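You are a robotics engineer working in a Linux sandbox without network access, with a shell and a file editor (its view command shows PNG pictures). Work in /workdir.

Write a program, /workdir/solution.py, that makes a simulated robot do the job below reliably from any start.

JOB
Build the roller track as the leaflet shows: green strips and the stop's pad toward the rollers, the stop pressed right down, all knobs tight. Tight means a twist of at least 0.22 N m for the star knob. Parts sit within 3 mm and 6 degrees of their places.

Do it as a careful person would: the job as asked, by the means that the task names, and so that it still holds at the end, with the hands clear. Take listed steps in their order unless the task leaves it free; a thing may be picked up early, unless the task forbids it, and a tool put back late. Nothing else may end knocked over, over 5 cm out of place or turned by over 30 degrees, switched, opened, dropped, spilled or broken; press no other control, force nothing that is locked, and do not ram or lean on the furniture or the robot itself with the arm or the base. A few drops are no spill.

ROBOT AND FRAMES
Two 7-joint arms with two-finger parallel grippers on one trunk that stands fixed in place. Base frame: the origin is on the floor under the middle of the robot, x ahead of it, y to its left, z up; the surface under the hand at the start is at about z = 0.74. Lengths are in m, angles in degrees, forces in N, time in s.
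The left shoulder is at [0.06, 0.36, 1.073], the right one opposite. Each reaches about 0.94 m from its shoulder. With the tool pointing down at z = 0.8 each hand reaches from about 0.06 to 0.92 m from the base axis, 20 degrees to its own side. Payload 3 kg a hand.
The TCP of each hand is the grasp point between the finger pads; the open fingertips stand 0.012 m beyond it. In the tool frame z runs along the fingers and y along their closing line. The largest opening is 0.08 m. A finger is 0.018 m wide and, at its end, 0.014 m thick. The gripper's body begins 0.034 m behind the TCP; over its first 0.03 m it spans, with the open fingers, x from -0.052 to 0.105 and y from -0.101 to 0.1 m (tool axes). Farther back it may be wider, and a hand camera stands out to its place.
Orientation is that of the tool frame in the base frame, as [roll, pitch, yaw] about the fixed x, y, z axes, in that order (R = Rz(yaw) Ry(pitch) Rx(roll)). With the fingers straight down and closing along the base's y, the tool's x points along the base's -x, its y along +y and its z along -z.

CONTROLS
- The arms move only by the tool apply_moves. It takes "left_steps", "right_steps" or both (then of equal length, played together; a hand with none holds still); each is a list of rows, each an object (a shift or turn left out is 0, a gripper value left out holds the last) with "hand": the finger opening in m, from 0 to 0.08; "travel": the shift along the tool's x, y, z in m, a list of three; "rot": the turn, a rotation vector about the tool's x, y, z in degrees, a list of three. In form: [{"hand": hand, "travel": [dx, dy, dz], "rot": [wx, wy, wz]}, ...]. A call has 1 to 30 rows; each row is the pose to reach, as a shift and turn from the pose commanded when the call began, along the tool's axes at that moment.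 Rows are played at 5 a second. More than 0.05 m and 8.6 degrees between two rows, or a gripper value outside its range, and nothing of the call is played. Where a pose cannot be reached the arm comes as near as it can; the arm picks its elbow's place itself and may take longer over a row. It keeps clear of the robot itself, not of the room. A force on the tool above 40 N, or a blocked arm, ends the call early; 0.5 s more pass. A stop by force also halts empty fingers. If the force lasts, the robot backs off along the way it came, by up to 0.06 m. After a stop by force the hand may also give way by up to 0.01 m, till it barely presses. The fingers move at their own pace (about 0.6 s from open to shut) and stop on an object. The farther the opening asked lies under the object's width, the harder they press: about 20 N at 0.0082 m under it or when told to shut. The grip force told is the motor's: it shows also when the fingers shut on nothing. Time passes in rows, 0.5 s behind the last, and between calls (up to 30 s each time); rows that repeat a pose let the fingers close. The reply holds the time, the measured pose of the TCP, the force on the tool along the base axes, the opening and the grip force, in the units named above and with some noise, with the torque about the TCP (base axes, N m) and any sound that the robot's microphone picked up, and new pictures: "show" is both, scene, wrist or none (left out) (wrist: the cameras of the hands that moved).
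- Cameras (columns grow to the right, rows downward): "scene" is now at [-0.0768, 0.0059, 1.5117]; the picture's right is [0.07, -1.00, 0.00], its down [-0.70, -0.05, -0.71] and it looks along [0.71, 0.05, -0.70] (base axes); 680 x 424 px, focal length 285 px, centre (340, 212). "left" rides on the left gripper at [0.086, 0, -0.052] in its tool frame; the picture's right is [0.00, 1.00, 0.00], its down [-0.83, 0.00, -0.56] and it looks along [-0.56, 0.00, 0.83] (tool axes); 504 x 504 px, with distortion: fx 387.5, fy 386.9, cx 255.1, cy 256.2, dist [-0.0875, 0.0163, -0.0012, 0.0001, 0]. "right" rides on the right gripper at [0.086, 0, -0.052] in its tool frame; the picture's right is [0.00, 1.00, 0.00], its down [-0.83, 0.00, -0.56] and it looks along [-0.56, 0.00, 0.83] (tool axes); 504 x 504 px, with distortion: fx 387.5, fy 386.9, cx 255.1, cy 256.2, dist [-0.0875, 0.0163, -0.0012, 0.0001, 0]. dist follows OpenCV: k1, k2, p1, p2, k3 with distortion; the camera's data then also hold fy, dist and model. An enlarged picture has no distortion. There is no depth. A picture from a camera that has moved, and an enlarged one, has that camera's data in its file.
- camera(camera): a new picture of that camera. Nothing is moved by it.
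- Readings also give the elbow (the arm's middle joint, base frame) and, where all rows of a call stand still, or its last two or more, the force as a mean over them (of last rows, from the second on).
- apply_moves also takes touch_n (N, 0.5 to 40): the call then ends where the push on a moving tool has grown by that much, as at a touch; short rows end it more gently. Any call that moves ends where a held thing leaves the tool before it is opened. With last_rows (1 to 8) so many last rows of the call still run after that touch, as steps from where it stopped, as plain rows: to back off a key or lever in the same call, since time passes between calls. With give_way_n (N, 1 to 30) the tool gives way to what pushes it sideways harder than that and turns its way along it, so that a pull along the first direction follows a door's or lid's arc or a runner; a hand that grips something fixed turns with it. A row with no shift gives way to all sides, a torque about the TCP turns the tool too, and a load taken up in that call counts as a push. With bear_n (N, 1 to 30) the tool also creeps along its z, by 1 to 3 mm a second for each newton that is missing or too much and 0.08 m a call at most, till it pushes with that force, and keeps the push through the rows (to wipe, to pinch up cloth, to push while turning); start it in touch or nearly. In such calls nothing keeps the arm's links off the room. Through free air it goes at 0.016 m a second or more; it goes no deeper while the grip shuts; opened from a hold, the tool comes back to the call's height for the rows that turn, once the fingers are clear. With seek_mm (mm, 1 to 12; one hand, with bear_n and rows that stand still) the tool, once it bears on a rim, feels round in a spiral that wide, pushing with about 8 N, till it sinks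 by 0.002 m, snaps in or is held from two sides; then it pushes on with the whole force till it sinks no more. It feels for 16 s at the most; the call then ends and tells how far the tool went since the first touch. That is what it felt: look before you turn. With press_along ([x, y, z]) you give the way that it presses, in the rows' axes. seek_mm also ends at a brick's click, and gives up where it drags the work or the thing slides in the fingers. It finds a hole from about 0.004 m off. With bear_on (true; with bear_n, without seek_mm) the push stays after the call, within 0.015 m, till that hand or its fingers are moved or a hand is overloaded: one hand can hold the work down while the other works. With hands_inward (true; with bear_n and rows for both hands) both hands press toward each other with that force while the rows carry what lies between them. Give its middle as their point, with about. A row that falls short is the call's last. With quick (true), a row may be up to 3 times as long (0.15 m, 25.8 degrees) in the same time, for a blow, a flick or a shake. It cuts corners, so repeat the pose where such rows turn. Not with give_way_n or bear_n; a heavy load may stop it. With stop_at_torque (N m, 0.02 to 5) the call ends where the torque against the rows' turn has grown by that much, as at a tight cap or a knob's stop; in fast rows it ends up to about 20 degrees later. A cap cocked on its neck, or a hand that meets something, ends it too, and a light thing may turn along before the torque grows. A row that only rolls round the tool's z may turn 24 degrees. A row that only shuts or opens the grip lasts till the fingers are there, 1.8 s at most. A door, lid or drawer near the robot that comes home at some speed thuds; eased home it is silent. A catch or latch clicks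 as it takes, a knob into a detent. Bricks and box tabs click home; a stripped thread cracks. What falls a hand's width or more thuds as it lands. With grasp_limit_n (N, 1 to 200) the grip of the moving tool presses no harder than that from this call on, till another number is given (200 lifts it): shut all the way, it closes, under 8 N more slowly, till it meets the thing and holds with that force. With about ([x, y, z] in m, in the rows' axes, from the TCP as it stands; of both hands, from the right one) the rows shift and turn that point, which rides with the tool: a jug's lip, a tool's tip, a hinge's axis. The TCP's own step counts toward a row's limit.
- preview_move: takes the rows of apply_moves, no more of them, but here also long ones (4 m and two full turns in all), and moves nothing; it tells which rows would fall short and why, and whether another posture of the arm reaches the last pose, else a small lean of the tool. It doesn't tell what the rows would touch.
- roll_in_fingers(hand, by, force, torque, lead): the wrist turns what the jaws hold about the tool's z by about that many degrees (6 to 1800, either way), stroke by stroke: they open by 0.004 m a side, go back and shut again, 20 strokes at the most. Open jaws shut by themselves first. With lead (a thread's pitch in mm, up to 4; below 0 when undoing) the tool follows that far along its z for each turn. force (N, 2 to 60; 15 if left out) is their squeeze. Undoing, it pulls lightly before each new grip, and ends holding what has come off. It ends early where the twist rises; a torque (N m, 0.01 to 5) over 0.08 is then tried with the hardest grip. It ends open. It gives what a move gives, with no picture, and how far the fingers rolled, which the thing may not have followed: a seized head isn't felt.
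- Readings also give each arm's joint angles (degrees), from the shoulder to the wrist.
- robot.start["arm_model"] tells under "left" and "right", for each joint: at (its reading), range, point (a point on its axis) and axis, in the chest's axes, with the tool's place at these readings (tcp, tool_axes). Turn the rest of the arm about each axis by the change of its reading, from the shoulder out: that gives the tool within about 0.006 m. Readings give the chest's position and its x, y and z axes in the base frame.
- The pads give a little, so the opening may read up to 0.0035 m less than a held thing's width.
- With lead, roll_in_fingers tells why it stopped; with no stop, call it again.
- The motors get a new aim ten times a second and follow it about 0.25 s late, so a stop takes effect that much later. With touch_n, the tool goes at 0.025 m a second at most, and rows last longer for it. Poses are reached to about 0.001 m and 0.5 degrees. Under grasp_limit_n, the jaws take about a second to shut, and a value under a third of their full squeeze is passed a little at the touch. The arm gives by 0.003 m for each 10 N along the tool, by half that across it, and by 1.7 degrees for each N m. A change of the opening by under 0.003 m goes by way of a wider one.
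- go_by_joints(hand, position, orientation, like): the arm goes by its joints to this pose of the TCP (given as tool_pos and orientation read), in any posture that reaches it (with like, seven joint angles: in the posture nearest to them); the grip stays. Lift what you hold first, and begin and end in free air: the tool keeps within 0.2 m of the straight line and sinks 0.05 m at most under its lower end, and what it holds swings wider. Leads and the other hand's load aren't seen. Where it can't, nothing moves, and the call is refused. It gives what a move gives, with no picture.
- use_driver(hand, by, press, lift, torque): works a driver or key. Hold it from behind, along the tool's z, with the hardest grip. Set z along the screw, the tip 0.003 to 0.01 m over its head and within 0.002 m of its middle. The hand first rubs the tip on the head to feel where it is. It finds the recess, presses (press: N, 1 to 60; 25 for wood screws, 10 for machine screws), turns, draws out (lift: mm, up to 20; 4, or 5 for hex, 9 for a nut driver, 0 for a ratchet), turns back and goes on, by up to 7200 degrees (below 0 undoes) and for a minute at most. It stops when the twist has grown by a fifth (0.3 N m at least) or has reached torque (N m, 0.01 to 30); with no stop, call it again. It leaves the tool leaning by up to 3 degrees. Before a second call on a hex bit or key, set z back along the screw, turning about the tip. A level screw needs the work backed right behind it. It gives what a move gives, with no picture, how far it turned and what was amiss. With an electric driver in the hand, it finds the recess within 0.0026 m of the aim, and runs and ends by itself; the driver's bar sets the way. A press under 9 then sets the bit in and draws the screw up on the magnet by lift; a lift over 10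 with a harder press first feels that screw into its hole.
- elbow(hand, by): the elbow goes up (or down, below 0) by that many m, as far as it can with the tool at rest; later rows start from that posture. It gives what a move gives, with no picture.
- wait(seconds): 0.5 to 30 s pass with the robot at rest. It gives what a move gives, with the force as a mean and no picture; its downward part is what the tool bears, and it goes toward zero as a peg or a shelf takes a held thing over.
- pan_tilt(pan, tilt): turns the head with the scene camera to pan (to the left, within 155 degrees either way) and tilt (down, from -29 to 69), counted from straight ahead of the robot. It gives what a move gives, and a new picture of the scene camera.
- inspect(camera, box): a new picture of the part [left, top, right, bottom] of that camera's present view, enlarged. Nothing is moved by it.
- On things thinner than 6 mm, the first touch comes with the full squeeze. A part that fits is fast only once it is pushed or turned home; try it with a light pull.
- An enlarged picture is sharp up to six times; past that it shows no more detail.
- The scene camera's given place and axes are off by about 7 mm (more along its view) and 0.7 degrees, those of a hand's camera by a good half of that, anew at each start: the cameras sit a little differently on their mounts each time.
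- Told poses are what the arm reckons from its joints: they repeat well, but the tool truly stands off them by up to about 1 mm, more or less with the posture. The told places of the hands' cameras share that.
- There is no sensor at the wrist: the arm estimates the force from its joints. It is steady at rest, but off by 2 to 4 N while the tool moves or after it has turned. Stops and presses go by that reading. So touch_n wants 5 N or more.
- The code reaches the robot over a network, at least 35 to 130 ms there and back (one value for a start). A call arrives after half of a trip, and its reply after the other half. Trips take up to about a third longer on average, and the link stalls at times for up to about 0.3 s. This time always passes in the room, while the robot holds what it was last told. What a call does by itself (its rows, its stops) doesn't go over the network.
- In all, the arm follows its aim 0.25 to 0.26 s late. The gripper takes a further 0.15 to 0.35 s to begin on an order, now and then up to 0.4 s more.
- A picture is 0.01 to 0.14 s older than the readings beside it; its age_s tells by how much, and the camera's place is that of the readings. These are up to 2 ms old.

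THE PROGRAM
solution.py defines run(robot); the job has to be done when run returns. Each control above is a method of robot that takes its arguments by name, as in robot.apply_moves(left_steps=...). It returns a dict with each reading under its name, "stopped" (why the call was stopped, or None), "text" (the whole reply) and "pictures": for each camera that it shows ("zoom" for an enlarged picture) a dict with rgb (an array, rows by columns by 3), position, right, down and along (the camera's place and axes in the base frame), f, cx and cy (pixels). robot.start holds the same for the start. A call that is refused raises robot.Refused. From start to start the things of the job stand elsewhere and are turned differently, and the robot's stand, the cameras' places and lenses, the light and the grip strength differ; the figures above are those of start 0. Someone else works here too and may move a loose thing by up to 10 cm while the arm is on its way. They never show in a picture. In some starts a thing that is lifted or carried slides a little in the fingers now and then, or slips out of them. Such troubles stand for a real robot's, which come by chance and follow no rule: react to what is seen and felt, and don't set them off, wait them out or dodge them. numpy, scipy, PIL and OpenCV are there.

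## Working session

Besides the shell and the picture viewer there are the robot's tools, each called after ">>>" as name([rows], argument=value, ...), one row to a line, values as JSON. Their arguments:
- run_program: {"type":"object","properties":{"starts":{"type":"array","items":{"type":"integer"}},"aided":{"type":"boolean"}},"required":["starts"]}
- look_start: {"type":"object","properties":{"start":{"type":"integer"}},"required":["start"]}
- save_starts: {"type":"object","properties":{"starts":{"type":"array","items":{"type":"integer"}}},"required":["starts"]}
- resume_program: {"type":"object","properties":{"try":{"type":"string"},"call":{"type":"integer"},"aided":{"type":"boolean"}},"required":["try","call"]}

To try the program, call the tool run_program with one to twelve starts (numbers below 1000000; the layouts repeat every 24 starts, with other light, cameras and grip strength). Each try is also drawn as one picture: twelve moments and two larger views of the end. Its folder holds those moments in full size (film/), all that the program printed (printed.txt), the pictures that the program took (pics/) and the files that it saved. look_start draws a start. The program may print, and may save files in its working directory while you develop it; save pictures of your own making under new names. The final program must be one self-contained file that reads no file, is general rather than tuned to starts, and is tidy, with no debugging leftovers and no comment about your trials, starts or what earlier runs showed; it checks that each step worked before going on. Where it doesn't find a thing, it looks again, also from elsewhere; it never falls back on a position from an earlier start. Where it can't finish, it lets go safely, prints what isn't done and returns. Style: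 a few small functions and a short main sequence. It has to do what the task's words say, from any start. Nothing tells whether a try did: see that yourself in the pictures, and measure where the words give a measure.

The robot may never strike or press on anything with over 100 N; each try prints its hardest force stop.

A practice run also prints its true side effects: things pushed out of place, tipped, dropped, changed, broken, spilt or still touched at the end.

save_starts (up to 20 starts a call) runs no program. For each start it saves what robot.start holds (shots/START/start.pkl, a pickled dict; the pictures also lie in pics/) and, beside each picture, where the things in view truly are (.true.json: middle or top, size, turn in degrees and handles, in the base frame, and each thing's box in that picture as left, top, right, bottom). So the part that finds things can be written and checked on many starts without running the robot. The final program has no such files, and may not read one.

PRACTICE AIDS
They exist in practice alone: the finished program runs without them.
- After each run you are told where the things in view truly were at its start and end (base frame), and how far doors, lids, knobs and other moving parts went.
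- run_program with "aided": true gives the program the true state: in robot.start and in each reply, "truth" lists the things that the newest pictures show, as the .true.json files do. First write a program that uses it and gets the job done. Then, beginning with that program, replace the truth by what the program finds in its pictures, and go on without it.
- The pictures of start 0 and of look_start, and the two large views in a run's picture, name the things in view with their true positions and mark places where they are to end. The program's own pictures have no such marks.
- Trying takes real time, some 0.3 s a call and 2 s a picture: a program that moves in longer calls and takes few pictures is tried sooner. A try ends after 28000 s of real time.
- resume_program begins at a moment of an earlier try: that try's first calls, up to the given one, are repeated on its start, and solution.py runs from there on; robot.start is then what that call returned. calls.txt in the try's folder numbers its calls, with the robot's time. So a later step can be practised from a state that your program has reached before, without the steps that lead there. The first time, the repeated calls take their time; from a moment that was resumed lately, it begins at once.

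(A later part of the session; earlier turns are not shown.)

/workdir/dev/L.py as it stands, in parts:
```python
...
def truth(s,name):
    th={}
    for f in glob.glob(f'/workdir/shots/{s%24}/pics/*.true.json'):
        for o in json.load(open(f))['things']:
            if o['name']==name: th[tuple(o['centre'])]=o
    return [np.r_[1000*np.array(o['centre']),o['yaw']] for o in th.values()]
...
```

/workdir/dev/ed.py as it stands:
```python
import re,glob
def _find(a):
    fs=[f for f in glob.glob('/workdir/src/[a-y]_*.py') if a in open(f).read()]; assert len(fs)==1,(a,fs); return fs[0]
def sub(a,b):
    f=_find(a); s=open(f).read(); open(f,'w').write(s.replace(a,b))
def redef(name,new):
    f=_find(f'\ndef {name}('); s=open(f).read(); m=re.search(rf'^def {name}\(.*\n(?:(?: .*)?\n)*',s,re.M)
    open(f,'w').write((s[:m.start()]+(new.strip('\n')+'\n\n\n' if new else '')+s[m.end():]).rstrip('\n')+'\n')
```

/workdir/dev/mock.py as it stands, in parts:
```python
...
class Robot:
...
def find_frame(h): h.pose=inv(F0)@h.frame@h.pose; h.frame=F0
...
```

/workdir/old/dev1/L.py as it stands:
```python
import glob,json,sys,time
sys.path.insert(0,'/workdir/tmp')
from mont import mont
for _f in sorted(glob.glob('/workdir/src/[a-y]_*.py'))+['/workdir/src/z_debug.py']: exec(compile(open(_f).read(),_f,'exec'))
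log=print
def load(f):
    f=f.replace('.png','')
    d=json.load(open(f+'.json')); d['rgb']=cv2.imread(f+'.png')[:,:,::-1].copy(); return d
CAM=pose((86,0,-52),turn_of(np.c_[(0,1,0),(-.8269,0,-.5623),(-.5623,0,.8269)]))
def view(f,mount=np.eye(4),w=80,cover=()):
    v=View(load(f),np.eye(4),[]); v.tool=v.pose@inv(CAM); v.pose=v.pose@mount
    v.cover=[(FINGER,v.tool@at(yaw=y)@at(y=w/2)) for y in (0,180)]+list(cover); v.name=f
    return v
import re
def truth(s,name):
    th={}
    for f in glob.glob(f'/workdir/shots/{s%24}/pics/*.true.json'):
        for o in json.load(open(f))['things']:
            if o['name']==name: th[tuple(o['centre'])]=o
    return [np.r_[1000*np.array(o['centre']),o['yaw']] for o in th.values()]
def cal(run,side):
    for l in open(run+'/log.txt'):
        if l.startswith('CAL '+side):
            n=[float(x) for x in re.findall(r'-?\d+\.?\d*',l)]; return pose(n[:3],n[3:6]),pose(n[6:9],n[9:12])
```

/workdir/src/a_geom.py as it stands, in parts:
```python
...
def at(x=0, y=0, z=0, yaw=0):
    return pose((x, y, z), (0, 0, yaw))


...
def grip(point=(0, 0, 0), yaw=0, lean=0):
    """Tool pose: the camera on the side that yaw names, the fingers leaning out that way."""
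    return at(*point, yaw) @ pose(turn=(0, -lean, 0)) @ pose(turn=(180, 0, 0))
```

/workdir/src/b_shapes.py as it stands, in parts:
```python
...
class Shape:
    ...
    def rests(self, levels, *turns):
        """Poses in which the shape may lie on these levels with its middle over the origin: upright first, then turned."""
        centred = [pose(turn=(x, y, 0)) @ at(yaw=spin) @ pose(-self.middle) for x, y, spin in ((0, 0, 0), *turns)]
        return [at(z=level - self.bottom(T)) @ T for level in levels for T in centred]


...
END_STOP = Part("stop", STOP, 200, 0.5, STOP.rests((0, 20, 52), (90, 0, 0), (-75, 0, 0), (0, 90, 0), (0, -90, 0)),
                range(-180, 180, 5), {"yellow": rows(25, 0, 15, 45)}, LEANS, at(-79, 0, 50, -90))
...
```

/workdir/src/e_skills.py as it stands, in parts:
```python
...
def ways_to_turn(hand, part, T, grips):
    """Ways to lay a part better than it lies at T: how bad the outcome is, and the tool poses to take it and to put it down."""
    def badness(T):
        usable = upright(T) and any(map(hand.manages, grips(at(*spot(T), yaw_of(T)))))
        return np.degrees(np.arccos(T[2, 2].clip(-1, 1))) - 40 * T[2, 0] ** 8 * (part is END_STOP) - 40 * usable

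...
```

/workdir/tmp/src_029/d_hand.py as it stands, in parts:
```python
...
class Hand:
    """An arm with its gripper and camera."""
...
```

```bash
cd /workdir/dev && cat t37.py; cat build.sh
```

```text
import mock,random
from mock import *
def hook(R):
    if R.n==2:
        k=0
        for p in R.parts:
            m=apply(p[1],p[0].shape.middle)
            if p[0] is STAR_KNOB: k+=1; p[1]=at(*m[:2],0,random.uniform(0,360))@p[0].rests[(1,1,2,3,1)[k]]
            if p[0] is END_STOP: p[1]=at(*m[:2],0,random.uniform(0,360))@p[0].rests[random.choice((1,2))]
            if p[0] is GUIDE_RAIL: p[1]=at(*m[:2],0,yaw_of(p[1]))@p[0].rests[random.choice((1,2,3))]
    print(' ',R.step) if R.n in (8,11,12,13,16,18,20) else 0
HOOK.append(hook)
for n in map(int,sys.argv[1:]): random.seed(n); dry(n)
#!/bin/bash
# usage: build.sh [extra files...]  -> solution.py with debug hooks
cd /workdir; cat src/[a-y]_*.py "$@" src/z_debug.py > solution.py; python3 -c "import ast;ast.parse(open('solution.py').read())"; wc -l solution.py
```

```bash
cd /workdir/dev && export OMP_NUM_THREADS=1 && sed -i 's/(1,1,2,3,1)\[k\]/(1,1,2,4,1)[k]/' t37.py && python3 t37.py 0 3 7 2>&1 | tail -50 | cut -c1-200; ./build.sh; rm -rf ../tmp/src_030; cp -r ../src ../tmp/src_030
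```

```text
  8 pass_stop
0 173 861 ['pass_stop: no loose stop is found within reach', 'pass_stop: no loose stop is found within reach', 'pass_stop: no loose stop is found within reach', 'pass_stop: no loose stop is found with
  8 pass_stop
   let go ['[-79 -0 104] roll -0 yaw -90 lean 62'] up [1.00 0.00 -0.00] bottom 49 -> [1.00 0.00 0.00]
   let go ['[-79 0 118] roll -0 yaw -90 lean 62'] up [0.47 -0.00 0.88] bottom 49 -> [0.00 0.00 1.00]
  11 fit_far_rail
   let go ['[-239 260 57] roll -50 yaw -101 lean 0'] up [0.00 -0.64 0.77] bottom 42 -> [0.00 0.00 1.00]
  12 fit_near_rail
   let go ['[-250 -254 57] roll 50 yaw -96 lean 0'] up [0.00 0.64 0.77] bottom 38 -> [0.00 0.00 1.00]
  13 pass_knob
   let go ['[-180 0 16] roll 0 yaw 180 lean -28'] up [0.00 0.17 0.98] bottom 3 -> [0.00 0.00 1.00]
  16 start_knob
   let go ['[-180 -0 18] roll 0 yaw -0 lean 52'] up [0.49 0.85 -0.17] bottom -1 -> [0.00 1.00 0.00]
   let go ['[-180 0 16] roll -0 yaw 180 lean -28'] up [0.00 0.57 0.82] bottom 0 -> [0.00 0.42 0.91]
  18 start_knob
  20 start_knob
   let go ['[-180 0 18] roll 0 yaw 0 lean 52'] up [-0.98 0.00 -0.17] bottom -1 -> [0.00 1.00 0.00]
   let go ['[-180 0 16] roll 0 yaw 180 lean -28'] up [-0.41 0.57 0.71] bottom 0 -> [0.00 0.79 0.62]
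   let go ['[-180 0 17] roll -0 yaw 180 lean -28'] up [-0.00 0.41 0.91] bottom -1 -> [0.00 0.42 0.91]
3 367 2619  
    8 pass_stop: left reach [-90 3 191]-156 
    8 pass_stop: left load-steel roller [-79 -38 90]90 
    8 pass_stop: left load-red roller [-79 -38 90]90 
    20 start_knob: right body-rail [-175 -0 26]160
  8 pass_stop
   let go ['[-79 0 104] roll -0 yaw -90 lean 62'] up [1.00 0.00 -0.00] bottom 49 -> [1.00 0.00 0.00]
   let go ['[-79 0 118] roll -0 yaw -90 lean 62'] up [0.47 -0.00 0.88] bottom 49 -> [0.00 0.00 1.00]
  11 fit_far_rail
   let go ['[-229 227 57] roll -50 yaw -105 lean 0'] up [0.00 -0.64 0.77] bottom 42 -> [0.00 0.00 1.00]
  12 fit_near_rail
   let go ['[-235 -354 57] roll 50 yaw -98 lean -0'] up [0.00 0.64 0.77] bottom 38 -> [0.00 0.00 1.00]
  13 pass_knob
   let go ['[-180 0 18] roll 0 yaw 0 lean 52'] up [-0.49 0.85 -0.17] bottom -1 -> [0.00 1.00 0.00]
   let go ['[-180 0 16] roll -0 yaw -180 lean -28'] up [-0.00 0.57 0.82] bottom 0 -> [0.00 0.42 0.91]
   let go ['[-180 0 18] roll -0 yaw -0 lean 13'] up [0.19 0.33 0.93] bottom -3 -> [0.00 0.42 0.91]
  16 start_knob
   let go ['[-180 0 18] roll 0 yaw 0 lean 52'] up [-0.49 0.17 0.85] bottom 3 -> [0.00 0.42 0.91]
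  18 start_knob
   let go ['[-180 0 18] roll -0 yaw -0 lean 52'] up [0.49 0.85 -0.17] bottom -1 -> [0.00 1.00 0.00]
   let go ['[-180 0 16] roll 0 yaw 180 lean -28'] up [-0.00 0.57 0.82] bottom 0 -> [0.00 0.42 0.91]
  20 start_knob
7 359 2601  
    8 pass_stop: left reach [-90 3 191]-156 
    8 pass_stop: left load-steel roller [-79 -38 90]90 
    8 pass_stop: left load-red roller [-79 -38 90]90 
    16 start_knob: right body-rail [-175 0 18]157
1090 solution.py
```

```bash
cd /workdir/dev && export OMP_NUM_THREADS=1 && sed -n 1,200p mock.py | cut -c1-220 | head -90; ls t3[3-9].py t4[0-2].py; head -5 t36.py t38.py | cut -c1-200
```

```text
"""kinematic dry run with true vision: reach, wrist range and collisions"""
import L
from L import *
F0=at(827,12,740)
Hand.note=L._note; L.check=L._check; L.job=L._job
NAMES={'steel roller':(STEEL_ROLLER,90),'brake roller':(BRAKE_ROLLER,90),'end stop':(END_STOP,90),'guide rail':(GUIDE_RAIL,0),'star knob':(STAR_KNOB,0)}
BODY=Shape(12, solid((oblong(-30, 30, -101, 101), -70), (oblong(-20, 20, -100, 100), -38)),prism(oblong(-50, 104, -25, 25), -70, -41))
import copy
FR=copy.deepcopy(TRACK)
class Robot:
    class Refused(Exception): pass
    def __init__(s,n,rng=None):
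        s.T={'left':at(562,340,1030)@grip(yaw=180),'right':at(630,-284,1090)@grip(yaw=180)}; s.w={'left':80,'right':80}; s.held={}; s.notes={}; s.calls=s.rows=0; s.step=''
        s.parts=[[p,at(*(o[:2]-spot(F0)[:2]),0,o[3]+d)@p.rests[0]] for k,(p,d) in NAMES.items() for o in truth(n,k)]
    def reply(s):
        s.calls+=1; r={'stopped':None}
        for k,T in s.T.items(): r.update({k+'_tool_pos':spot(T)/1000,k+'_orientation':Rotation.from_matrix(T[:3,:3]).as_euler('xyz',degrees=True),k+'_width':s.w[k]/1000})
        return r
    def wait(s,seconds): return s.reply()
    def say(s,k,T): s.notes.setdefault((s.step,k),f'{vs(spot(T),0)}{yaw_of(T):.0f}')
    def put(s,k,T):
        s.T[k]=T; G=inv(F0)@T; h=H[k]; s.rows+=1
        ray=spot(T)-(60,360*h.sign,1073); a=np.arccos(unit(ray)@T[:3,2])-np.radians(23)
        if ray@ray+225**2-450*norm(ray)*np.cos(a)>716**2: s.say(k+' reach',G)
        if abs(h.twist(G))>160: s.say(k+' twist',G)
        if apply(G,BODY.points)[:,2].min()<1: s.say(k+' table',G)
        mine=s.held.get(k,(None,))[0]
        if mine is not None: mine[1]=G@s.held[k][1]
        for name,sh,P in [('frame',FR,at())]+[(p.name,p.shape,P) for p,P in s.parts if mine is None or P is not mine[1]]:
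            if norm(spot(P-G))>(330 if sh is FR or sh is RAIL else 200) or G[2,3]>200: continue
            if (BODY.depth(apply(inv(G)@P,sh.points))>0).any(): s.say(k+' body-'+name,G)
            if mine is not None and s.fast and (mine[0].shape.depth(apply(inv(at(z=1.5)@mine[1])@P,sh.points))>0).any(): s.say(k+' load-'+name,G)
    def go_by_joints(s,hand,position,orientation,like):
        s.fast=True; s.put(hand,pose(1000*np.array(position),Rotation.from_euler('xyz',orientation,degrees=True).as_rotvec(degrees=True))); return s.reply()
    def apply_moves(s,**o):
        s.fast='touch_n' not in o and 'stop_at_torque' not in o
        for k in s.T:
            T0=s.T[k]; last=at()
            for r in o.get(k+'_steps',[]):
                P=pose(1000*np.array(r['travel']),r['rot']); assert norm(spot(P-last))<50 and norm(turn_of(inv(last)@P))<8.6; last=P
                if 'hand' in r:
                    if r['hand']>0:
                        s.w[k]=1000*r['hand']
                        if k in s.held: s.settle(s.held.pop(k)[0])
                    elif k not in s.held and s.w[k]>0:
                        G=inv(F0)@s.T[k]; near=[p for p in s.parts if (p[0].shape.depth(apply(inv(p[1])@G,[(0,0,z) for z in (0,5,9)]))>0).any()]
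                        s.w[k]=np.ptp(apply(inv(G)@near[0][1],near[0][0].shape.points)[:,1]) if near else 0
                        if near: s.held[k]=near[0],inv(G)@near[0][1]
                s.put(k,T0@P)
        return s.reply()
    def settle(s,p):
        T=p[1]
        if T[2,2]<.999 and p[0].shape is not ROLLER:
            r=max(p[0].rests,key=lambda r:(-abs(r[2,2]-T[2,2]) if p[0] is STAR_KNOB else r[2,:3]@T[2,:3])-r[2,3]*1e-4+.25*(r[2,2]>.999)*(p[0] is GUIDE_RAIL)); m=apply(T,p[0].shape.middle)
            p[1]=min((at(*m[:2],50*(off_frame(m)<0),y)@r for y in range(360)),key=lambda N:norm(turn_of(N@inv(T))))
            print('   let go',[f'{vs(spot(inv(F0)@G),0)} roll {np.degrees(np.arcsin(G[2,1])):.0f} yaw {yaw_of(G):.0f} lean {lean_of(G):.0f}' for G in s.T.values() if G[2,3]<900],'up',vs(T[2,:3],2),f'bottom {p[0].shape.bo
        else: p[1]=at(z=1.5*(s.step.split()[1] not in('tighten_knob',)))@T
class FakeView:
    def __init__(s,h): s.pose=h.pose@CAM; s.cover=[]
    def sees(s,P):
        c=apply(inv(s.pose),P); return (abs(c[:,:2]/c[:,2:])<0.62).all(1).mean()>0.7
Hand.look=lambda h: FakeView(h)
def find_frame(h): h.pose=inv(F0)@h.frame@h.pose; h.frame=F0
def recognise(view,part,point,span,count,rests):
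    out=[(T,.8) for p,T in sorted(R.parts,key=lambda p:norm(spot(p[1])-point)) if p.name==part.name and abs(apply(T,p.shape.middle)-point)[:2].max()<span+4 and view.sees(apply(T,p.shape.points)) and TRACK.depth(apply(T,[
    return [(turned(T,wrap(yaw_of(T),180)-yaw_of(T)) if part.shape is ROLLER else T,q) for T,q in out]
def refit(views,part,T,spread,**k):
    p=min((p for p in R.parts if p[0].name==part.name),key=lambda p:norm(spot(p[1]-T)))
    name=R.step.split()[1]
    if name=='press_stop' or name=='fit_far_rail' and len(views)>1: p[1]=T
    if name=='tighten_knob': p[1]=at(*spot(T)[:2],70)
    return pose(spot(p[1]),turn_of(T)) if part.shape is ROLLER else p[1]
def attempt(hands,step,*a):
    H.update({h.side:h for h in hands}); R.n=getattr(R,'n',-1)+1; R.step=f'{R.n} {step.__name__}'
    if HOOK: HOOK[0](R)
    return L._attempt(hands,step,*a)
H={}; HOOK=[]
L.find_frame,L.recognise,L.refit,L.attempt=find_frame,recognise,refit,attempt; L.fit=lambda *a:(at(),0)
def dry(n):
    global R
    R=Robot(n); built.clear(); TRACK.__dict__.update(copy.deepcopy(FR.__dict__)); left_at.clear(); barred.clear(); said=[]; L.print=lambda *a:said.append(' '.join(a)); L._run(R)
    print(n,R.calls,R.rows,said if len(said)>1 else '',*[f'\n    {a}: {b} {c}' for (a,b),c in R.notes.items()])
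if __name__=='__main__':
    for n in map(int,sys.argv[1:]): dry(n)
t33.py
t34.py
t35.py
t36.py
t37.py
t38.py
t39.py
t40.py
t41.py
t42.py
==> t36.py <==
from data import *
import random
rows=[x for x in seen('02[45]_*') if x[5] and (x[2] is not STAR_KNOB or spot(x[3])[2]<10)]; random.seed(1); random.shuffle(rows); n={}; k=int(sys.argv[1])
for r,c,p,T,q,close in rows[k::2]:
    n[p.name]=n.get(p.name,0)+1

==> t38.py <==
import mock
from mock import *
mock.R=R=Robot(0); hs={s:Hand(R,s) for s in('left','right')}
for h in hs.values(): find_frame(h)
g=lambda T:[T @ grip((0, 4, 42), yaw, lean) for yaw, lean in ((180, -10), (180, -20), (0, 28))]
```

```bash
cd /workdir/dev && export OMP_NUM_THREADS=1 && cat > t53.py <<'E'
import mock
from mock import *
mock.R=R=Robot(0); hs={s:Hand(R,s) for s in('left','right')}
for h in hs.values(): find_frame(h)
g=lambda T:[T @ grip((0, 4, 42), yaw, lean) for yaw, lean in ((180, -10), (180, -20), (0, 28))]
print(truth(0,'end stop')[0][:2]-(827,12), sorted(int(truth(n,'end stop')[0][0]-827) for n in range(24)))
for k in 1,2,3:
  for x,y in (20,420),(-60,400),(-160,400),(-100,250):
    out=''
    for yaw in range(0,360,30):
        T=at(x,y,0,yaw)@END_STOP.rests[k]; w=min(ways_to_turn(hs['left'],END_STOP,T,g),key=lambda w:w[0],default=None)
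        out+='  --' if w is None else f'{np.degrees(np.arccos((w[2]@inv(w[1])@T)[2,2])):4.0f}'
    print(k,x,y,out)
E
python3 t53.py
```

```text
[-104.  455.] [-201, -201, -187, -170, -154, -151, -106, -104, -78, -73, -73, -72, -55, -52, -43, -42, -39, -37, -25, -10, -5, -1, 21, 27]
1 20 420   90  90  90  90  90  90  90  90  90  90  90  90
1 -60 400   90  90  90  90  90  90  90  90  90  90  90  90
1 -160 400   90  90  90  90  90  90  90  90  90  90  90  90
1 -100 250   90  90  90  90  90  90  90  90  90  90  90  90
2 20 420   --  --  --  --  --  --  --  --  --  --  --  --
2 -60 400   --  --  --  --  --  --  --  --  --  --  --  --
2 -160 400   --  --  --  --  --  --  --  --  --  --  --  --
2 -100 250   --  --  --  --  --  --  --  --  --  --  --  --
3 20 420   28  28  28  28   0   0   0 nan   0   0  --  28
3 -60 400   28  28   0   0   0   0   0 nan   0   0  --   0
3 -160 400    0   0   0   0   0   0   0 nan   0   0  28   0
3 -100 250    0   0   0   0   0   0   0 nan   0   0  --   0/workdir/dev/t53.py:12: RuntimeWarning: invalid value encountered in arccos
  out+='  --' if w is None else f'{np.degrees(np.arccos((w[2]@inv(w[1])@T)[2,2])):4.0f}'
```

```bash
cd /workdir/dev && export OMP_NUM_THREADS=1 && python3 - <<'E'
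from ed import *
sub("- 40 * T[2, 0] ** 8","- 50 * T[2, 0] ** 8")
E
python3 t53.py 2>/dev/null | tail -8; ./build.sh; rm -rf ../tmp/src_030; cp -r ../src ../tmp/src_030
```

```text
2 20 420   90  90  90  90  90  90  90  90  90  90  90  90
2 -60 400   90  90  90  90  90  90  90  90  90  90  90  90
2 -160 400   90  90  90  90  90  90  90  90  90  90  90  90
2 -100 250   90  90  90  90  90  90  90  90  90  90  90  90
3 20 420   28  28  28  28   0   0   0 nan   0   0  --  28
3 -60 400   28  28   0   0   0   0   0 nan   0   0  --   0
3 -160 400    0   0   0   0   0   0   0 nan   0   0  28   0
3 -100 250    0   0   0   0   0   0   0 nan   0   0  --   0
1090 solution.py
```

>>> run_program(starts=[84,85,86,87,88,89,90,91,92,93,94,95])

```text
start 84: the program ran to its end; ended at 1040 s after 560 calls; force stops 6, the hardest at 48 N; side effects: none; picture: runs/030_start84/film.png
truly, at the start (base frame, m): steel roller middle [0.727, 0.357, 0.76], turned -64.0 degrees; steel roller middle [0.777, 0.252, 0.76], turned -64.0 degrees; steel roller middle [0.736, -0.241, 0.76], turned -90.0 degrees; steel roller middle [0.736, -0.299, 0.76], turned -90.0 degrees; brake roller middle [0.752, 0.305, 0.76], turned -64.0 degrees; steel roller middle [0.736, -0.357, 0.76], turned -90.0 degrees; guide rail middle [0.583, 0.222, 0.75], turned -84.0 degrees; guide rail middle [0.579, -0.21, 0.75], turned -100.0 degrees; star knob middle [0.612, -0.427, 0.751], turned -117.0 degrees; star knob middle [0.707, -0.458, 0.751], turned -110.0 degrees; star knob middle [0.794, -0.427, 0.751], turned -94.0 degrees; star knob middle [0.941, -0.35, 0.751], turned -54.0 degrees; end stop middle [0.626, 0.451, 0.766], turned -73.0 degrees; roller cradle middle [0.736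, -0.299, 0.749], turned -90.0 degrees; roller cradle middle [0.752, 0.305, 0.749], turned -64.0 degrees
truly, at the end (base frame, m): steel roller middle [0.827, 0.096, 0.78], turned -90.0 degrees; steel roller middle [0.827, 0.152, 0.78], turned -90.0 degrees; steel roller middle [0.827, 0.04, 0.78], turned -90.0 degrees; steel roller middle [0.826, -0.016, 0.78], turned -90.0 degrees; brake roller middle [0.827, -0.072, 0.78], turned -90.0 degrees; steel roller middle [0.828, -0.128, 0.78], turned -90.0 degrees; guide rail middle [0.903, 0.012, 0.8], turned 90.0 degrees; guide rail middle [0.751, 0.012, 0.8], turned -90.0 degrees; star knob middle [0.906, 0.124, 0.821], turned 179.0 degrees; star knob middle [0.748, -0.1, 0.828], turned 42.0 degrees; star knob middle [0.793, -0.426, 0.751], turned -86.0 degrees; star knob middle [0.941, -0.35, 0.751], turned -54.0 degrees; end stop middle [0.827, -0.174, 0.802], turned -90.0 degrees; roller cradle middle [0.736, -0.299, 0.749], turned -90.0 degrees; roller cradle middle [0.751, 0.306, 0.749], turned -64.0 degrees
start_knob: the knob isn't seen where it should be
start_knob: the knob isn't seen where it should be
start_knob: stopped in row 3 (right hand): the force on the tool passed its limit at 48 N (the readings are from after the stop); the commanded pose is now the measured one
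start_knob: stopped in row 3 (right hand): the force on the tool passed its limit at 48 N (the readings are from after the stop); the commanded pose is now the measured one
start_knob: stopped in row 3 (right hand): the force on the tool passed its limit at 46 N (the readings are from after the stop); the commanded pose is now the measured one
start_knob: stopped in row 4 (right hand): the force on the tool passed its limit at 48 N (the readings are from after the stop); the commanded pose is now the measured one
start_knob: stopped in row 3 (right hand): the force on the tool passed its limit at 45 N (the readings are from after the stop); the commanded pose is now the measured one
Not done: start_knob, tighten_knob

start 85: the program ran to its end; ended at 1681 s after 869 calls; force stops 0; side effects: none; picture: runs/030_start85/film.png
truly, at the start (base frame, m): steel roller middle [0.83, 0.347, 0.76], turned -98.0 degrees; steel roller middle [0.815, 0.232, 0.76], turned -98.0 degrees; steel roller middle [0.807, -0.245, 0.76], turned -89.0 degrees; steel roller middle [0.808, -0.303, 0.76], turned -89.0 degrees; brake roller middle [0.823, 0.289, 0.76], turned -98.0 degrees; steel roller middle [0.809, -0.361, 0.76], turned -89.0 degrees; guide rail middle [0.665, 0.17, 0.75], turned -95.0 degrees; guide rail middle [0.595, -0.246, 0.75], turned -76.0 degrees; star knob middle [0.64, -0.474, 0.751], turned -78.0 degrees; star knob middle [0.695, -0.332, 0.751], turned -79.0 degrees; star knob middle [0.7, -0.453, 0.751], turned -87.0 degrees; star knob middle [0.878, -0.458, 0.751], turned -94.0 degrees; end stop middle [0.64, 0.385, 0.766], turned -120.0 degrees
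truly, at the end (base frame, m): steel roller middle [0.827, 0.152, 0.78], turned -90.0 degrees; steel roller middle [0.827, 0.096, 0.78], turned -90.0 degrees; steel roller middle [0.828, -0.128, 0.78], turned -90.0 degrees; steel roller middle [0.827, -0.016, 0.78], turned -90.0 degrees; brake roller middle [0.827, -0.072, 0.78], turned -90.0 degrees; steel roller middle [0.827, 0.04, 0.78], turned -90.0 degrees; guide rail middle [0.903, 0.012, 0.8], turned 90.0 degrees; guide rail middle [0.751, 0.012, 0.8], turned -90.0 degrees; star knob middle [0.906, 0.124, 0.821], turned -117.0 degrees; star knob middle [0.748, -0.1, 0.821], turned -35.0 degrees; star knob middle [0.748, 0.124, 0.821], turned -85.0 degrees; star knob middle [0.906, -0.1, 0.821], turned -84.0 degrees; end stop middle [0.827, -0.174, 0.802], turned -90.0 degrees; roller cradle middle [0.808, -0.301, 0.749], turned -89.0 degrees; roller cradle middle [0.822, 0.285, 0.749], turned -97.0 degrees
The roller track is built.

start 86: the program ran to its end; ended at 1602 s after 874 calls; force stops 0; side effects: none; picture: runs/030_start86/film.png
truly, at the start (base frame, m): steel roller middle [0.727, 0.377, 0.76], turned -96.0 degrees; steel roller middle [0.715, 0.261, 0.76], turned -96.0 degrees; steel roller middle [0.778, -0.238, 0.76], turned -90.0 degrees; steel roller middle [0.778, -0.296, 0.76], turned -90.0 degrees; brake roller middle [0.721, 0.319, 0.76], turned -96.0 degrees; steel roller middle [0.778, -0.354, 0.76], turned -90.0 degrees; guide rail middle [0.578, 0.272, 0.75], turned -92.0 degrees; guide rail middle [0.579, -0.267, 0.75], turned -85.0 degrees; star knob middle [0.667, -0.431, 0.751], turned -118.0 degrees; star knob middle [0.683, -0.486, 0.751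], turned -90.0 degrees; star knob middle [0.739, -0.432, 0.751], turned -102.0 degrees; star knob middle [0.856, -0.434, 0.751], turned -69.0 degrees; end stop middle [0.755, 0.492, 0.766], turned -99.0 degrees; roller cradle middle [0.778, -0.296, 0.749], turned -90.0 degrees; roller cradle middle [0.721, 0.319, 0.749], turned -96.0 degrees
truly, at the end (base frame, m): steel roller middle [0.828, 0.152, 0.78], turned -90.0 degrees; steel roller middle [0.828, 0.096, 0.78], turned -90.0 degrees; steel roller middle [0.825, -0.016, 0.78], turned 90.0 degrees; steel roller middle [0.827, -0.128, 0.78], turned -90.0 degrees; brake roller middle [0.827, -0.072, 0.78], turned -90.0 degrees; steel roller middle [0.827, 0.04, 0.78], turned -90.0 degrees; guide rail middle [0.903, 0.012, 0.8], turned 90.0 degrees; guide rail middle [0.751, 0.012, 0.8], turned -90.0 degrees; star knob middle [0.906, 0.124, 0.821], turned 177.0 degrees; star knob middle [0.748, -0.1, 0.821], turned 3.0 degrees; star knob middle [0.748, 0.124, 0.821], turned -138.0 degrees; star knob middle [0.906, -0.1, 0.821], turned -34.0 degrees; end stop middle [0.827, -0.174, 0.802], turned -90.0 degrees; roller cradle middle [0.721, 0.32, 0.749], turned -96.0 degrees; roller cradle middle [0.78, -0.298, 0.749], turned -90.0 degrees
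fit_roller: the fingers don't get round the steel roller
The roller track is built.

start 87: the program ran to its end; ended at 1812 s after 940 calls; force stops 0; side effects: none; picture: runs/030_start87/film.png
truly, at the start (base frame, m): steel roller middle [0.786, 0.357, 0.76], turned -89.0 degrees; steel roller middle [0.788, 0.241, 0.76], turned -89.0 degrees; steel roller middle [0.778, -0.254, 0.76], turned -99.0 degrees; steel roller middle [0.769, -0.311, 0.76], turned -99.0 degrees; brake roller middle [0.787, 0.299, 0.76], turned -89.0 degrees; steel roller middle [0.759, -0.369, 0.76], turned -99.0 degrees; guide rail middle [0.652, 0.247, 0.75], turned -93.0 degrees; guide rail middle [0.559, -0.24, 0.75], turned -91.0 degrees; star knob middle [0.646, -0.473, 0.751], turned -70.0 degrees; star knob middle [0.815, -0.5, 0.751], turned -93.0 degrees; star knob middle [0.902, -0.372, 0.751], turned -55.0 degrees; star knob middle [0.752, -0.486, 0.751], turned -100.0 degrees; end stop middle [0.802, 0.476, 0.766], turned -98.0 degrees; roller cradle middle [0.769, -0.311, 0.749], turned -99.0 degrees
truly, at the end (base frame, m): steel roller middle [0.826, 0.096, 0.78], turned -90.0 degrees; steel roller middle [0.826, 0.152, 0.78], turned -90.0 degrees; steel roller middle [0.827, -0.016, 0.78], turned -90.0 degrees; steel roller middle [0.828, -0.128, 0.78], turned -90.0 degrees; brake roller middle [0.828, -0.072, 0.78], turned -90.0 degrees; steel roller middle [0.826, 0.04, 0.78], turned -90.0 degrees; guide rail middle [0.904, 0.012, 0.8], turned 90.0 degrees; guide rail middle [0.75, 0.012, 0.8], turned -90.0 degrees; star knob middle [0.906, 0.124, 0.821], turned -119.0 degrees; star knob middle [0.748, 0.124, 0.821], turned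 -27.0 degrees; star knob middle [0.906, -0.1, 0.821], turned -34.0 degrees; star knob middle [0.748, -0.1, 0.821], turned -2.0 degrees; end stop middle [0.827, -0.174, 0.802], turned -90.0 degrees; roller cradle middle [0.769, -0.311, 0.749], turned -99.0 degrees; roller cradle middle [0.787, 0.295, 0.749], turned -89.0 degrees
start_knob: the knob isn't seen where it should be
start_knob: stopped in row 17 (left hand): the held thing left the tool; the commanded pose is now the measured one
start_knob: stopped in row 27 (right hand): the held thing left the tool; the commanded pose is now the measured one
start_knob: the knob isn't seen where it should be
The roller track is built.

start 88: the program ran to its end; ended at 1621 s after 845 calls; force stops 0; side effects: none; picture: runs/030_start88/film.png
truly, at the start (base frame, m): steel roller middle [0.753, 0.361, 0.76], turned -72.0 degrees; steel roller middle [0.788, 0.25, 0.76], turned -72.0 degrees; steel roller middle [0.82, -0.259, 0.76], turned -88.0 degrees; steel roller middle [0.822, -0.317, 0.76], turned -88.0 degrees; brake roller middle [0.77, 0.306, 0.76], turned -72.0 degrees; steel roller middle [0.824, -0.375, 0.76], turned -88.0 degrees; guide rail middle [0.576, 0.266, 0.75], turned -86.0 degrees; guide rail middle [0.644, -0.235, 0.75], turned -64.0 degrees; star knob middle [0.668, -0.423, 0.751], turned -75.0 degrees; star knob middle [0.78, -0.507, 0.751], turned -96.0 degrees; star knob middle [0.781, -0.445, 0.751], turned -69.0 degrees; star knob middle [0.892, -0.491, 0.751], turned -56.0 degrees; end stop middle [0.772, 0.452, 0.766], turned -79.0 degrees; roller cradle middle [0.77, 0.306, 0.749], turned -72.0 degrees; roller cradle middle [0.822, -0.317, 0.749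], turned -88.0 degrees
truly, at the end (base frame, m): steel roller middle [0.827, 0.096, 0.78], turned -90.0 degrees; steel roller middle [0.828, 0.152, 0.78], turned -90.0 degrees; steel roller middle [0.828, -0.128, 0.78], turned -90.0 degrees; steel roller middle [0.828, -0.016, 0.78], turned -90.0 degrees; brake roller middle [0.828, -0.073, 0.78], turned -90.0 degrees; steel roller middle [0.827, 0.04, 0.78], turned -90.0 degrees; guide rail middle [0.903, 0.011, 0.8], turned 90.0 degrees; guide rail middle [0.751, 0.012, 0.8], turned -90.0 degrees; star knob middle [0.906, 0.124, 0.821], turned -113.0 degrees; star knob middle [0.748, 0.124, 0.821], turned -82.0 degrees; star knob middle [0.748, -0.1, 0.821], turned 64.0 degrees; star knob middle [0.906, -0.1, 0.821], turned -24.0 degrees; end stop middle [0.827, -0.174, 0.802], turned -90.0 degrees; roller cradle middle [0.77, 0.306, 0.749], turned -72.0 degrees; roller cradle middle [0.822, -0.317, 0.749], turned -88.0 degrees
The roller track is built.

start 89: the program ran to its end; ended at 1663 s after 873 calls; force stops 0; side effects: none; picture: runs/030_start89/film.png
truly, at the start (base frame, m): steel roller middle [0.731, 0.347, 0.76], turned -92.0 degrees; steel roller middle [0.727, 0.232, 0.76], turned -92.0 degrees; steel roller middle [0.713, -0.253, 0.76], turned -89.0 degrees; steel roller middle [0.714, -0.311, 0.76], turned -89.0 degrees; brake roller middle [0.729, 0.289, 0.76], turned -92.0 degrees; steel roller middle [0.715, -0.369, 0.76], turned -89.0 degrees; guide rail middle [0.588, 0.245, 0.75], turned -80.0 degrees; guide rail middle [0.582, -0.296, 0.75], turned -87.0 degrees; star knob middle [0.755, -0.508, 0.751], turned -82.0 degrees; star knob middle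 [0.723, -0.44, 0.751], turned -93.0 degrees; star knob middle [0.79, -0.436, 0.751], turned -58.0 degrees; star knob middle [0.919, -0.488, 0.751], turned -86.0 degrees; end stop middle [0.788, 0.441, 0.766], turned -83.0 degrees; roller cradle middle [0.729, 0.289, 0.749], turned -92.0 degrees; roller cradle middle [0.714, -0.311, 0.749], turned -89.0 degrees
truly, at the end (base frame, m): steel roller middle [0.828, 0.095, 0.78], turned -90.0 degrees; steel roller middle [0.828, 0.152, 0.78], turned -90.0 degrees; steel roller middle [0.828, -0.128, 0.78], turned -90.0 degrees; steel roller middle [0.827, 0.039, 0.78], turned -90.0 degrees; brake roller middle [0.828, -0.072, 0.78], turned -90.0 degrees; steel roller middle [0.827, -0.016, 0.78], turned -90.0 degrees; guide rail middle [0.903, 0.012, 0.8], turned 90.0 degrees; guide rail middle [0.751, 0.012, 0.8], turned -90.0 degrees; star knob middle [0.748, -0.1, 0.821], turned 60.0 degrees; star knob middle [0.906, 0.124, 0.821], turned 178.0 degrees; star knob middle [0.748, 0.124, 0.821], turned -26.0 degrees; star knob middle [0.906, -0.1, 0.821], turned -92.0 degrees; end stop middle [0.827, -0.174, 0.802], turned -90.0 degrees; roller cradle middle [0.713, -0.312, 0.749], turned -89.0 degrees; roller cradle middle [0.729, 0.292, 0.749], turned -92.0 degrees
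fit_far_rail: the fingers don't get round the rail
The roller track is built.

start 90: the program ran to its end; ended at 2102 s after 986 calls; force stops 0; side effects: none; picture: runs/030_start90/film.png
truly, at the start (base frame, m): steel roller middle [0.821, 0.359, 0.76], turned -112.0 degrees; steel roller middle [0.777, 0.252, 0.76], turned -112.0 degrees; steel roller middle [0.768, -0.232, 0.76], turned -92.0 degrees; steel roller middle [0.767, -0.29, 0.76], turned -92.0 degrees; brake roller middle [0.799, 0.305, 0.76], turned -112.0 degrees; steel roller middle [0.765, -0.348, 0.76], turned -92.0 degrees; guide rail middle [0.555, 0.19, 0.75], turned -87.0 degrees; guide rail middle [0.566, -0.323, 0.75], turned -100.0 degrees; star knob middle [0.644, -0.383, 0.751], turned -64.0 degrees; star knob middle [0.733, -0.475, 0.751], turned -64.0 degrees; star knob middle [0.781, -0.414, 0.751], turned -83.0 degrees; star knob middle [0.919, -0.47, 0.751], turned -95.0 degrees; end stop middle [0.676, 0.47, 0.766], turned -76.0 degrees; roller cradle middle [0.799, 0.305, 0.749], turned -112.0 degrees
truly, at the end (base frame, m): steel roller middle [0.827, 0.152, 0.78], turned -90.0 degrees; steel roller middle [0.828, 0.096, 0.78], turned -90.0 degrees; steel roller middle [0.827, -0.016, 0.78], turned 90.0 degrees; steel roller middle [0.827, -0.128, 0.78], turned -90.0 degrees; brake roller middle [0.827, -0.072, 0.78], turned -90.0 degrees; steel roller middle [0.825, 0.04, 0.78], turned -90.0 degrees; guide rail middle [0.904, 0.012, 0.8], turned 90.0 degrees; guide rail middle [0.751, 0.012, 0.8], turned -90.0 degrees; star knob middle [0.906, 0.124, 0.821], turned -176.0 degrees; star knob middle [0.748, -0.1, 0.821], turned -91.0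 degrees; star knob middle [0.748, 0.124, 0.821], turned -86.0 degrees; star knob middle [0.906, -0.1, 0.821], turned -97.0 degrees; end stop middle [0.827, -0.174, 0.802], turned -90.0 degrees; roller cradle middle [0.769, -0.302, 0.749], turned -92.0 degrees; roller cradle middle [0.799, 0.306, 0.749], turned -112.0 degrees
fit_roller: the fingers don't get round the steel roller
fit_roller: the fingers don't get round the steel roller
fit_roller: no loose steel roller is found within reach
fit_roller: no loose steel roller is found within reach
The roller track is built.

start 91: the program ran to its end; ended at 1654 s after 862 calls; force stops 0; side effects: none; picture: runs/030_start91/film.png
truly, at the start (base frame, m): steel roller middle [0.854, 0.341, 0.76], turned -92.0 degrees; steel roller middle [0.85, 0.225, 0.76], turned -92.0 degrees; steel roller middle [0.751, -0.243, 0.76], turned -88.0 degrees; steel roller middle [0.753, -0.301, 0.76], turned -88.0 degrees; brake roller middle [0.852, 0.283, 0.76], turned -92.0 degrees; steel roller middle [0.755, -0.359, 0.76], turned -88.0 degrees; guide rail middle [0.65, 0.257, 0.75], turned -115.0 degrees; guide rail middle [0.59, -0.201, 0.75], turned -94.0 degrees; star knob middle [0.64, -0.399, 0.751], turned -73.0 degrees; star knob middle [0.819, -0.503, 0.751], turned -90.0 degrees; star knob middle [0.766, -0.442, 0.751], turned -121.0 degrees; star knob middle [0.892, -0.373, 0.751], turned -96.0 degrees; end stop middle [0.775, 0.483, 0.766], turned -115.0 degrees; roller cradle middle [0.753, -0.301, 0.749], turned -88.0 degrees
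truly, at the end (base frame, m): steel roller middle [0.827, 0.096, 0.78], turned -90.0 degrees; steel roller middle [0.827, 0.152, 0.78], turned -90.0 degrees; steel roller middle [0.826, 0.039, 0.78], turned -90.0 degrees; steel roller middle [0.827, -0.017, 0.78], turned -90.0 degrees; brake roller middle [0.827, -0.072, 0.78], turned -90.0 degrees; steel roller middle [0.827, -0.128, 0.78], turned -90.0 degrees; guide rail middle [0.904, 0.012, 0.8], turned 90.0 degrees; guide rail middle [0.751, 0.012, 0.8], turned -90.0 degrees; star knob middle [0.906, 0.124, 0.821], turned -116.0 degrees; star knob middle [0.748, 0.124, 0.821], turned -86.0 degrees; star knob middle [0.748, -0.1, 0.821], turned 13.0 degrees; star knob middle [0.906, -0.1, 0.821], turned -84.0 degrees; end stop middle [0.827, -0.174, 0.802], turned -90.0 degrees; roller cradle middle [0.753, -0.3, 0.749], turned -88.0 degrees; roller cradle middle [0.852, 0.279, 0.749], turned -91.0 degrees
The roller track is built.

start 92: the program ran to its end; ended at 1636 s after 900 calls; force stops 0; side effects: none; picture: runs/030_start92/film.png
truly, at the start (base frame, m): steel roller middle [0.745, 0.354, 0.76], turned -104.0 degrees; steel roller middle [0.718, 0.241, 0.76], turned -104.0 degrees; steel roller middle [0.73, -0.248, 0.76], turned -77.0 degrees; steel roller middle [0.744, -0.305, 0.76], turned -77.0 degrees; brake roller middle [0.732, 0.298, 0.76], turned -104.0 degrees; steel roller middle [0.757, -0.361, 0.76], turned -77.0 degrees; guide rail middle [0.586, 0.297, 0.75], turned -82.0 degrees; guide rail middle [0.577, -0.276, 0.75], turned -102.0 degrees; star knob middle [0.725, -0.512, 0.751], turned -89.0 degrees; star knob middle [0.778, -0.508, 0.751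], turned -85.0 degrees; star knob middle [0.724, -0.448, 0.751], turned -56.0 degrees; star knob middle [0.889, -0.433, 0.751], turned -90.0 degrees; end stop middle [0.785, 0.461, 0.766], turned -87.0 degrees; roller cradle middle [0.732, 0.298, 0.749], turned -104.0 degrees; roller cradle middle [0.744, -0.305, 0.749], turned -77.0 degrees
truly, at the end (base frame, m): steel roller middle [0.827, 0.096, 0.78], turned -90.0 degrees; steel roller middle [0.827, 0.152, 0.78], turned -90.0 degrees; steel roller middle [0.827, 0.04, 0.78], turned -90.0 degrees; steel roller middle [0.827, -0.016, 0.78], turned -90.0 degrees; brake roller middle [0.828, -0.073, 0.78], turned -90.0 degrees; steel roller middle [0.827, -0.129, 0.78], turned -90.0 degrees; guide rail middle [0.903, 0.012, 0.8], turned 90.0 degrees; guide rail middle [0.751, 0.012, 0.8], turned -90.0 degrees; star knob middle [0.748, -0.1, 0.821], turned 58.0 degrees; star knob middle [0.748, 0.124, 0.821], turned -85.0 degrees; star knob middle [0.906, 0.124, 0.821], turned -119.0 degrees; star knob middle [0.906, -0.1, 0.821], turned -86.0 degrees; end stop middle [0.827, -0.174, 0.802], turned -90.0 degrees; roller cradle middle [0.744, -0.305, 0.749], turned -77.0 degrees; roller cradle middle [0.732, 0.3, 0.749], turned -104.0 degrees
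pass_stop: the stop isn't seen where it should be
start_knob: the fingers don't hold the knob
start_knob: the fingers don't hold the knob
The roller track is built.

start 93: the program ran to its end; ended at 2901 s after 907 calls; force stops 0; side effects: none; picture: runs/030_start93/film.png
truly, at the start (base frame, m): steel roller middle [0.826, 0.362, 0.76], turned -85.0 degrees; steel roller middle [0.836, 0.246, 0.76], turned -85.0 degrees; steel roller middle [0.761, -0.268, 0.76], turned -94.0 degrees; steel roller middle [0.757, -0.326, 0.76], turned -94.0 degrees; brake roller middle [0.831, 0.304, 0.76], turned -85.0 degrees; steel roller middle [0.752, -0.384, 0.76], turned -94.0 degrees; guide rail middle [0.598, 0.162, 0.75], turned -85.0 degrees; guide rail middle [0.608, -0.324, 0.75], turned -91.0 degrees; star knob middle [0.542, -0.401, 0.751], turned -86.0 degrees; star knob middle [0.71, -0.481, 0.751], turned -113.0 degrees; star knob middle [0.782, -0.46, 0.751], turned -67.0 degrees; star knob middle [0.897, -0.337, 0.751], turned -57.0 degrees; end stop middle [0.626, 0.372, 0.766], turned -83.0 degrees; roller cradle middle [0.757, -0.326, 0.749], turned -94.0 degrees; roller cradle middle [0.831, 0.304, 0.749], turned -85.0 degrees
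truly, at the end (base frame, m): steel roller middle [0.827, 0.096, 0.78], turned -90.0 degrees; steel roller middle [0.828, 0.152, 0.78], turned -90.0 degrees; steel roller middle [0.827, -0.128, 0.78], turned -90.0 degrees; steel roller middle [0.827, -0.017, 0.78], turned -90.0 degrees; brake roller middle [0.828, -0.072, 0.78], turned -90.0 degrees; steel roller middle [0.826, 0.04, 0.78], turned -90.0 degrees; guide rail middle [0.903, 0.011, 0.8], turned 90.0 degrees; guide rail middle [0.751, 0.012, 0.8], turned -90.0 degrees; star knob middle [0.906, 0.124, 0.821], turned -120.0 degrees; star knob middle [0.748, -0.1, 0.821], turned 119.0 degrees; star knob middle [0.748, 0.124, 0.821], turned -27.0 degrees; end stop middle [0.827, -0.174, 0.802], turned -90.0 degrees; roller cradle middle [0.752, -0.331, 0.749], turned -96.0 degrees; roller cradle middle [0.831, 0.303, 0.749], turned -85.0 degrees
start_knob: the knob isn't seen where it should be
start_knob: stopped in row 12 (right hand): the held thing left the tool; the commanded pose is now the measured one
start_knob: the fingers don't get round the knob
start_knob: the knob has slipped out
start_knob: no loose knob is found within reach
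start_knob: no loose knob is found within reach
start_knob: no loose knob is found within reach
start_knob: no loose knob is found within reach
start_knob: no loose knob is found within reach
start_knob: no loose knob is found within reach
start_knob: no loose knob is found within reach
Not done: start_knob, tighten_knob

start 94: the program ran to its end; ended at 1673 s after 893 calls; force stops 0; side effects: none; picture: runs/030_start94/film.png
truly, at the start (base frame, m): steel roller middle [0.765, 0.347, 0.76], turned -103.0 degrees; steel roller middle [0.74, 0.233, 0.76], turned -103.0 degrees; steel roller middle [0.713, -0.239, 0.76], turned -88.0 degrees; steel roller middle [0.716, -0.297, 0.76], turned -88.0 degrees; brake roller middle [0.752, 0.29, 0.76], turned -103.0 degrees; steel roller middle [0.718, -0.354, 0.76], turned -88.0 degrees; guide rail middle [0.595, 0.322, 0.75], turned -76.0 degrees; guide rail middle [0.593, -0.272, 0.75], turned -94.0 degrees; star knob middle [0.752, -0.518, 0.751], turned -60.0 degrees; star knob middle [0.856, -0.343, 0.751], turned -70.0 degrees; star knob middle [0.914, -0.323, 0.751], turned -71.0 degrees; star knob middle [0.809, -0.427, 0.751], turned -75.0 degrees; end stop middle [0.784, 0.456, 0.766], turned -58.0 degrees; roller cradle middle [0.716, -0.297, 0.749], turned -88.0 degrees; roller cradle middle [0.752, 0.29, 0.749], turned -103.0 degrees
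truly, at the end (base frame, m): steel roller middle [0.828, 0.152, 0.78], turned -90.0 degrees; steel roller middle [0.827, 0.096, 0.78], turned -90.0 degrees; steel roller middle [0.827, -0.128, 0.78], turned -90.0 degrees; steel roller middle [0.827, -0.016, 0.78], turned -90.0 degrees; brake roller middle [0.827, -0.072, 0.78], turned -90.0 degrees; steel roller middle [0.826, 0.039, 0.78], turned -90.0 degrees; guide rail middle [0.903, 0.012, 0.8], turned 90.0 degrees; guide rail middle [0.75, 0.012, 0.8], turned -90.0 degrees; star knob middle [0.906, 0.124, 0.821], turned -125.0 degrees; star knob middle [0.748, 0.124, 0.821], turned -89.0 degrees; star knob middle [0.906, -0.1, 0.821], turned -97.0 degrees; star knob middle [0.748, -0.1, 0.821], turned 66.0 degrees; end stop middle [0.827, -0.174, 0.802], turned -90.0 degrees; roller cradle middle [0.716, -0.297, 0.749], turned -87.0 degrees; roller cradle middle [0.753, 0.291, 0.749], turned -103.0 degrees
pass_knob: the fingers don't hold the knob
start_knob: the fingers don't hold the knob
start_knob: the fingers don't hold the knob
start_knob: the fingers don't hold the knob
The roller track is built.

start 95: the program ran to its end; ended at 1586 s after 871 calls; force stops 0; side effects: none; picture: runs/030_start95/film.png
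truly, at the start (base frame, m): steel roller middle [0.842, 0.346, 0.76], turned -96.0 degrees; steel roller middle [0.83, 0.23, 0.76], turned -96.0 degrees; steel roller middle [0.854, -0.248, 0.76], turned -92.0 degrees; steel roller middle [0.852, -0.306, 0.76], turned -92.0 degrees; brake roller middle [0.836, 0.288, 0.76], turned -96.0 degrees; steel roller middle [0.851, -0.364, 0.76], turned -92.0 degrees; guide rail middle [0.662, 0.193, 0.75], turned -107.0 degrees; guide rail middle [0.613, -0.258, 0.75], turned -104.0 degrees; star knob middle [0.736, -0.515, 0.751], turned -126.0 degrees; star knob middle [0.722, -0.454, 0.751], turned -119.0 degrees; star knob middle [0.661, -0.467, 0.751], turned -56.0 degrees; star knob middle [0.89, -0.487, 0.751], turned -72.0 degrees; end stop middle [0.822, 0.458, 0.766], turned -59.0 degrees; roller cradle middle [0.852, -0.306, 0.749], turned -92.0 degrees; roller cradle middle [0.836, 0.288, 0.749], turned -96.0 degrees
truly, at the end (base frame, m): steel roller middle [0.827, 0.096, 0.78], turned -90.0 degrees; steel roller middle [0.827, 0.152, 0.78], turned -90.0 degrees; steel roller middle [0.827, -0.016, 0.78], turned -90.0 degrees; steel roller middle [0.827, -0.128, 0.78], turned -90.0 degrees; brake roller middle [0.827, -0.072, 0.78], turned -90.0 degrees; steel roller middle [0.828, 0.04, 0.78], turned -90.0 degrees; guide rail middle [0.903, 0.011, 0.8], turned 90.0 degrees; guide rail middle [0.751, 0.012, 0.8], turned -90.0 degrees; star knob middle [0.748, 0.124, 0.821], turned -85.0 degrees; star knob middle [0.748, -0.1, 0.821], turned 2.0 degrees; star knob middle [0.906, 0.124, 0.821], turned -120.0 degrees; star knob middle [0.906, -0.1, 0.821], turned -85.0 degrees; end stop middle [0.827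, -0.174, 0.802], turned -90.0 degrees; roller cradle middle [0.852, -0.306, 0.749], turned -92.0 degrees; roller cradle middle [0.836, 0.288, 0.749], turned -96.0 degrees
The roller track is built.
```

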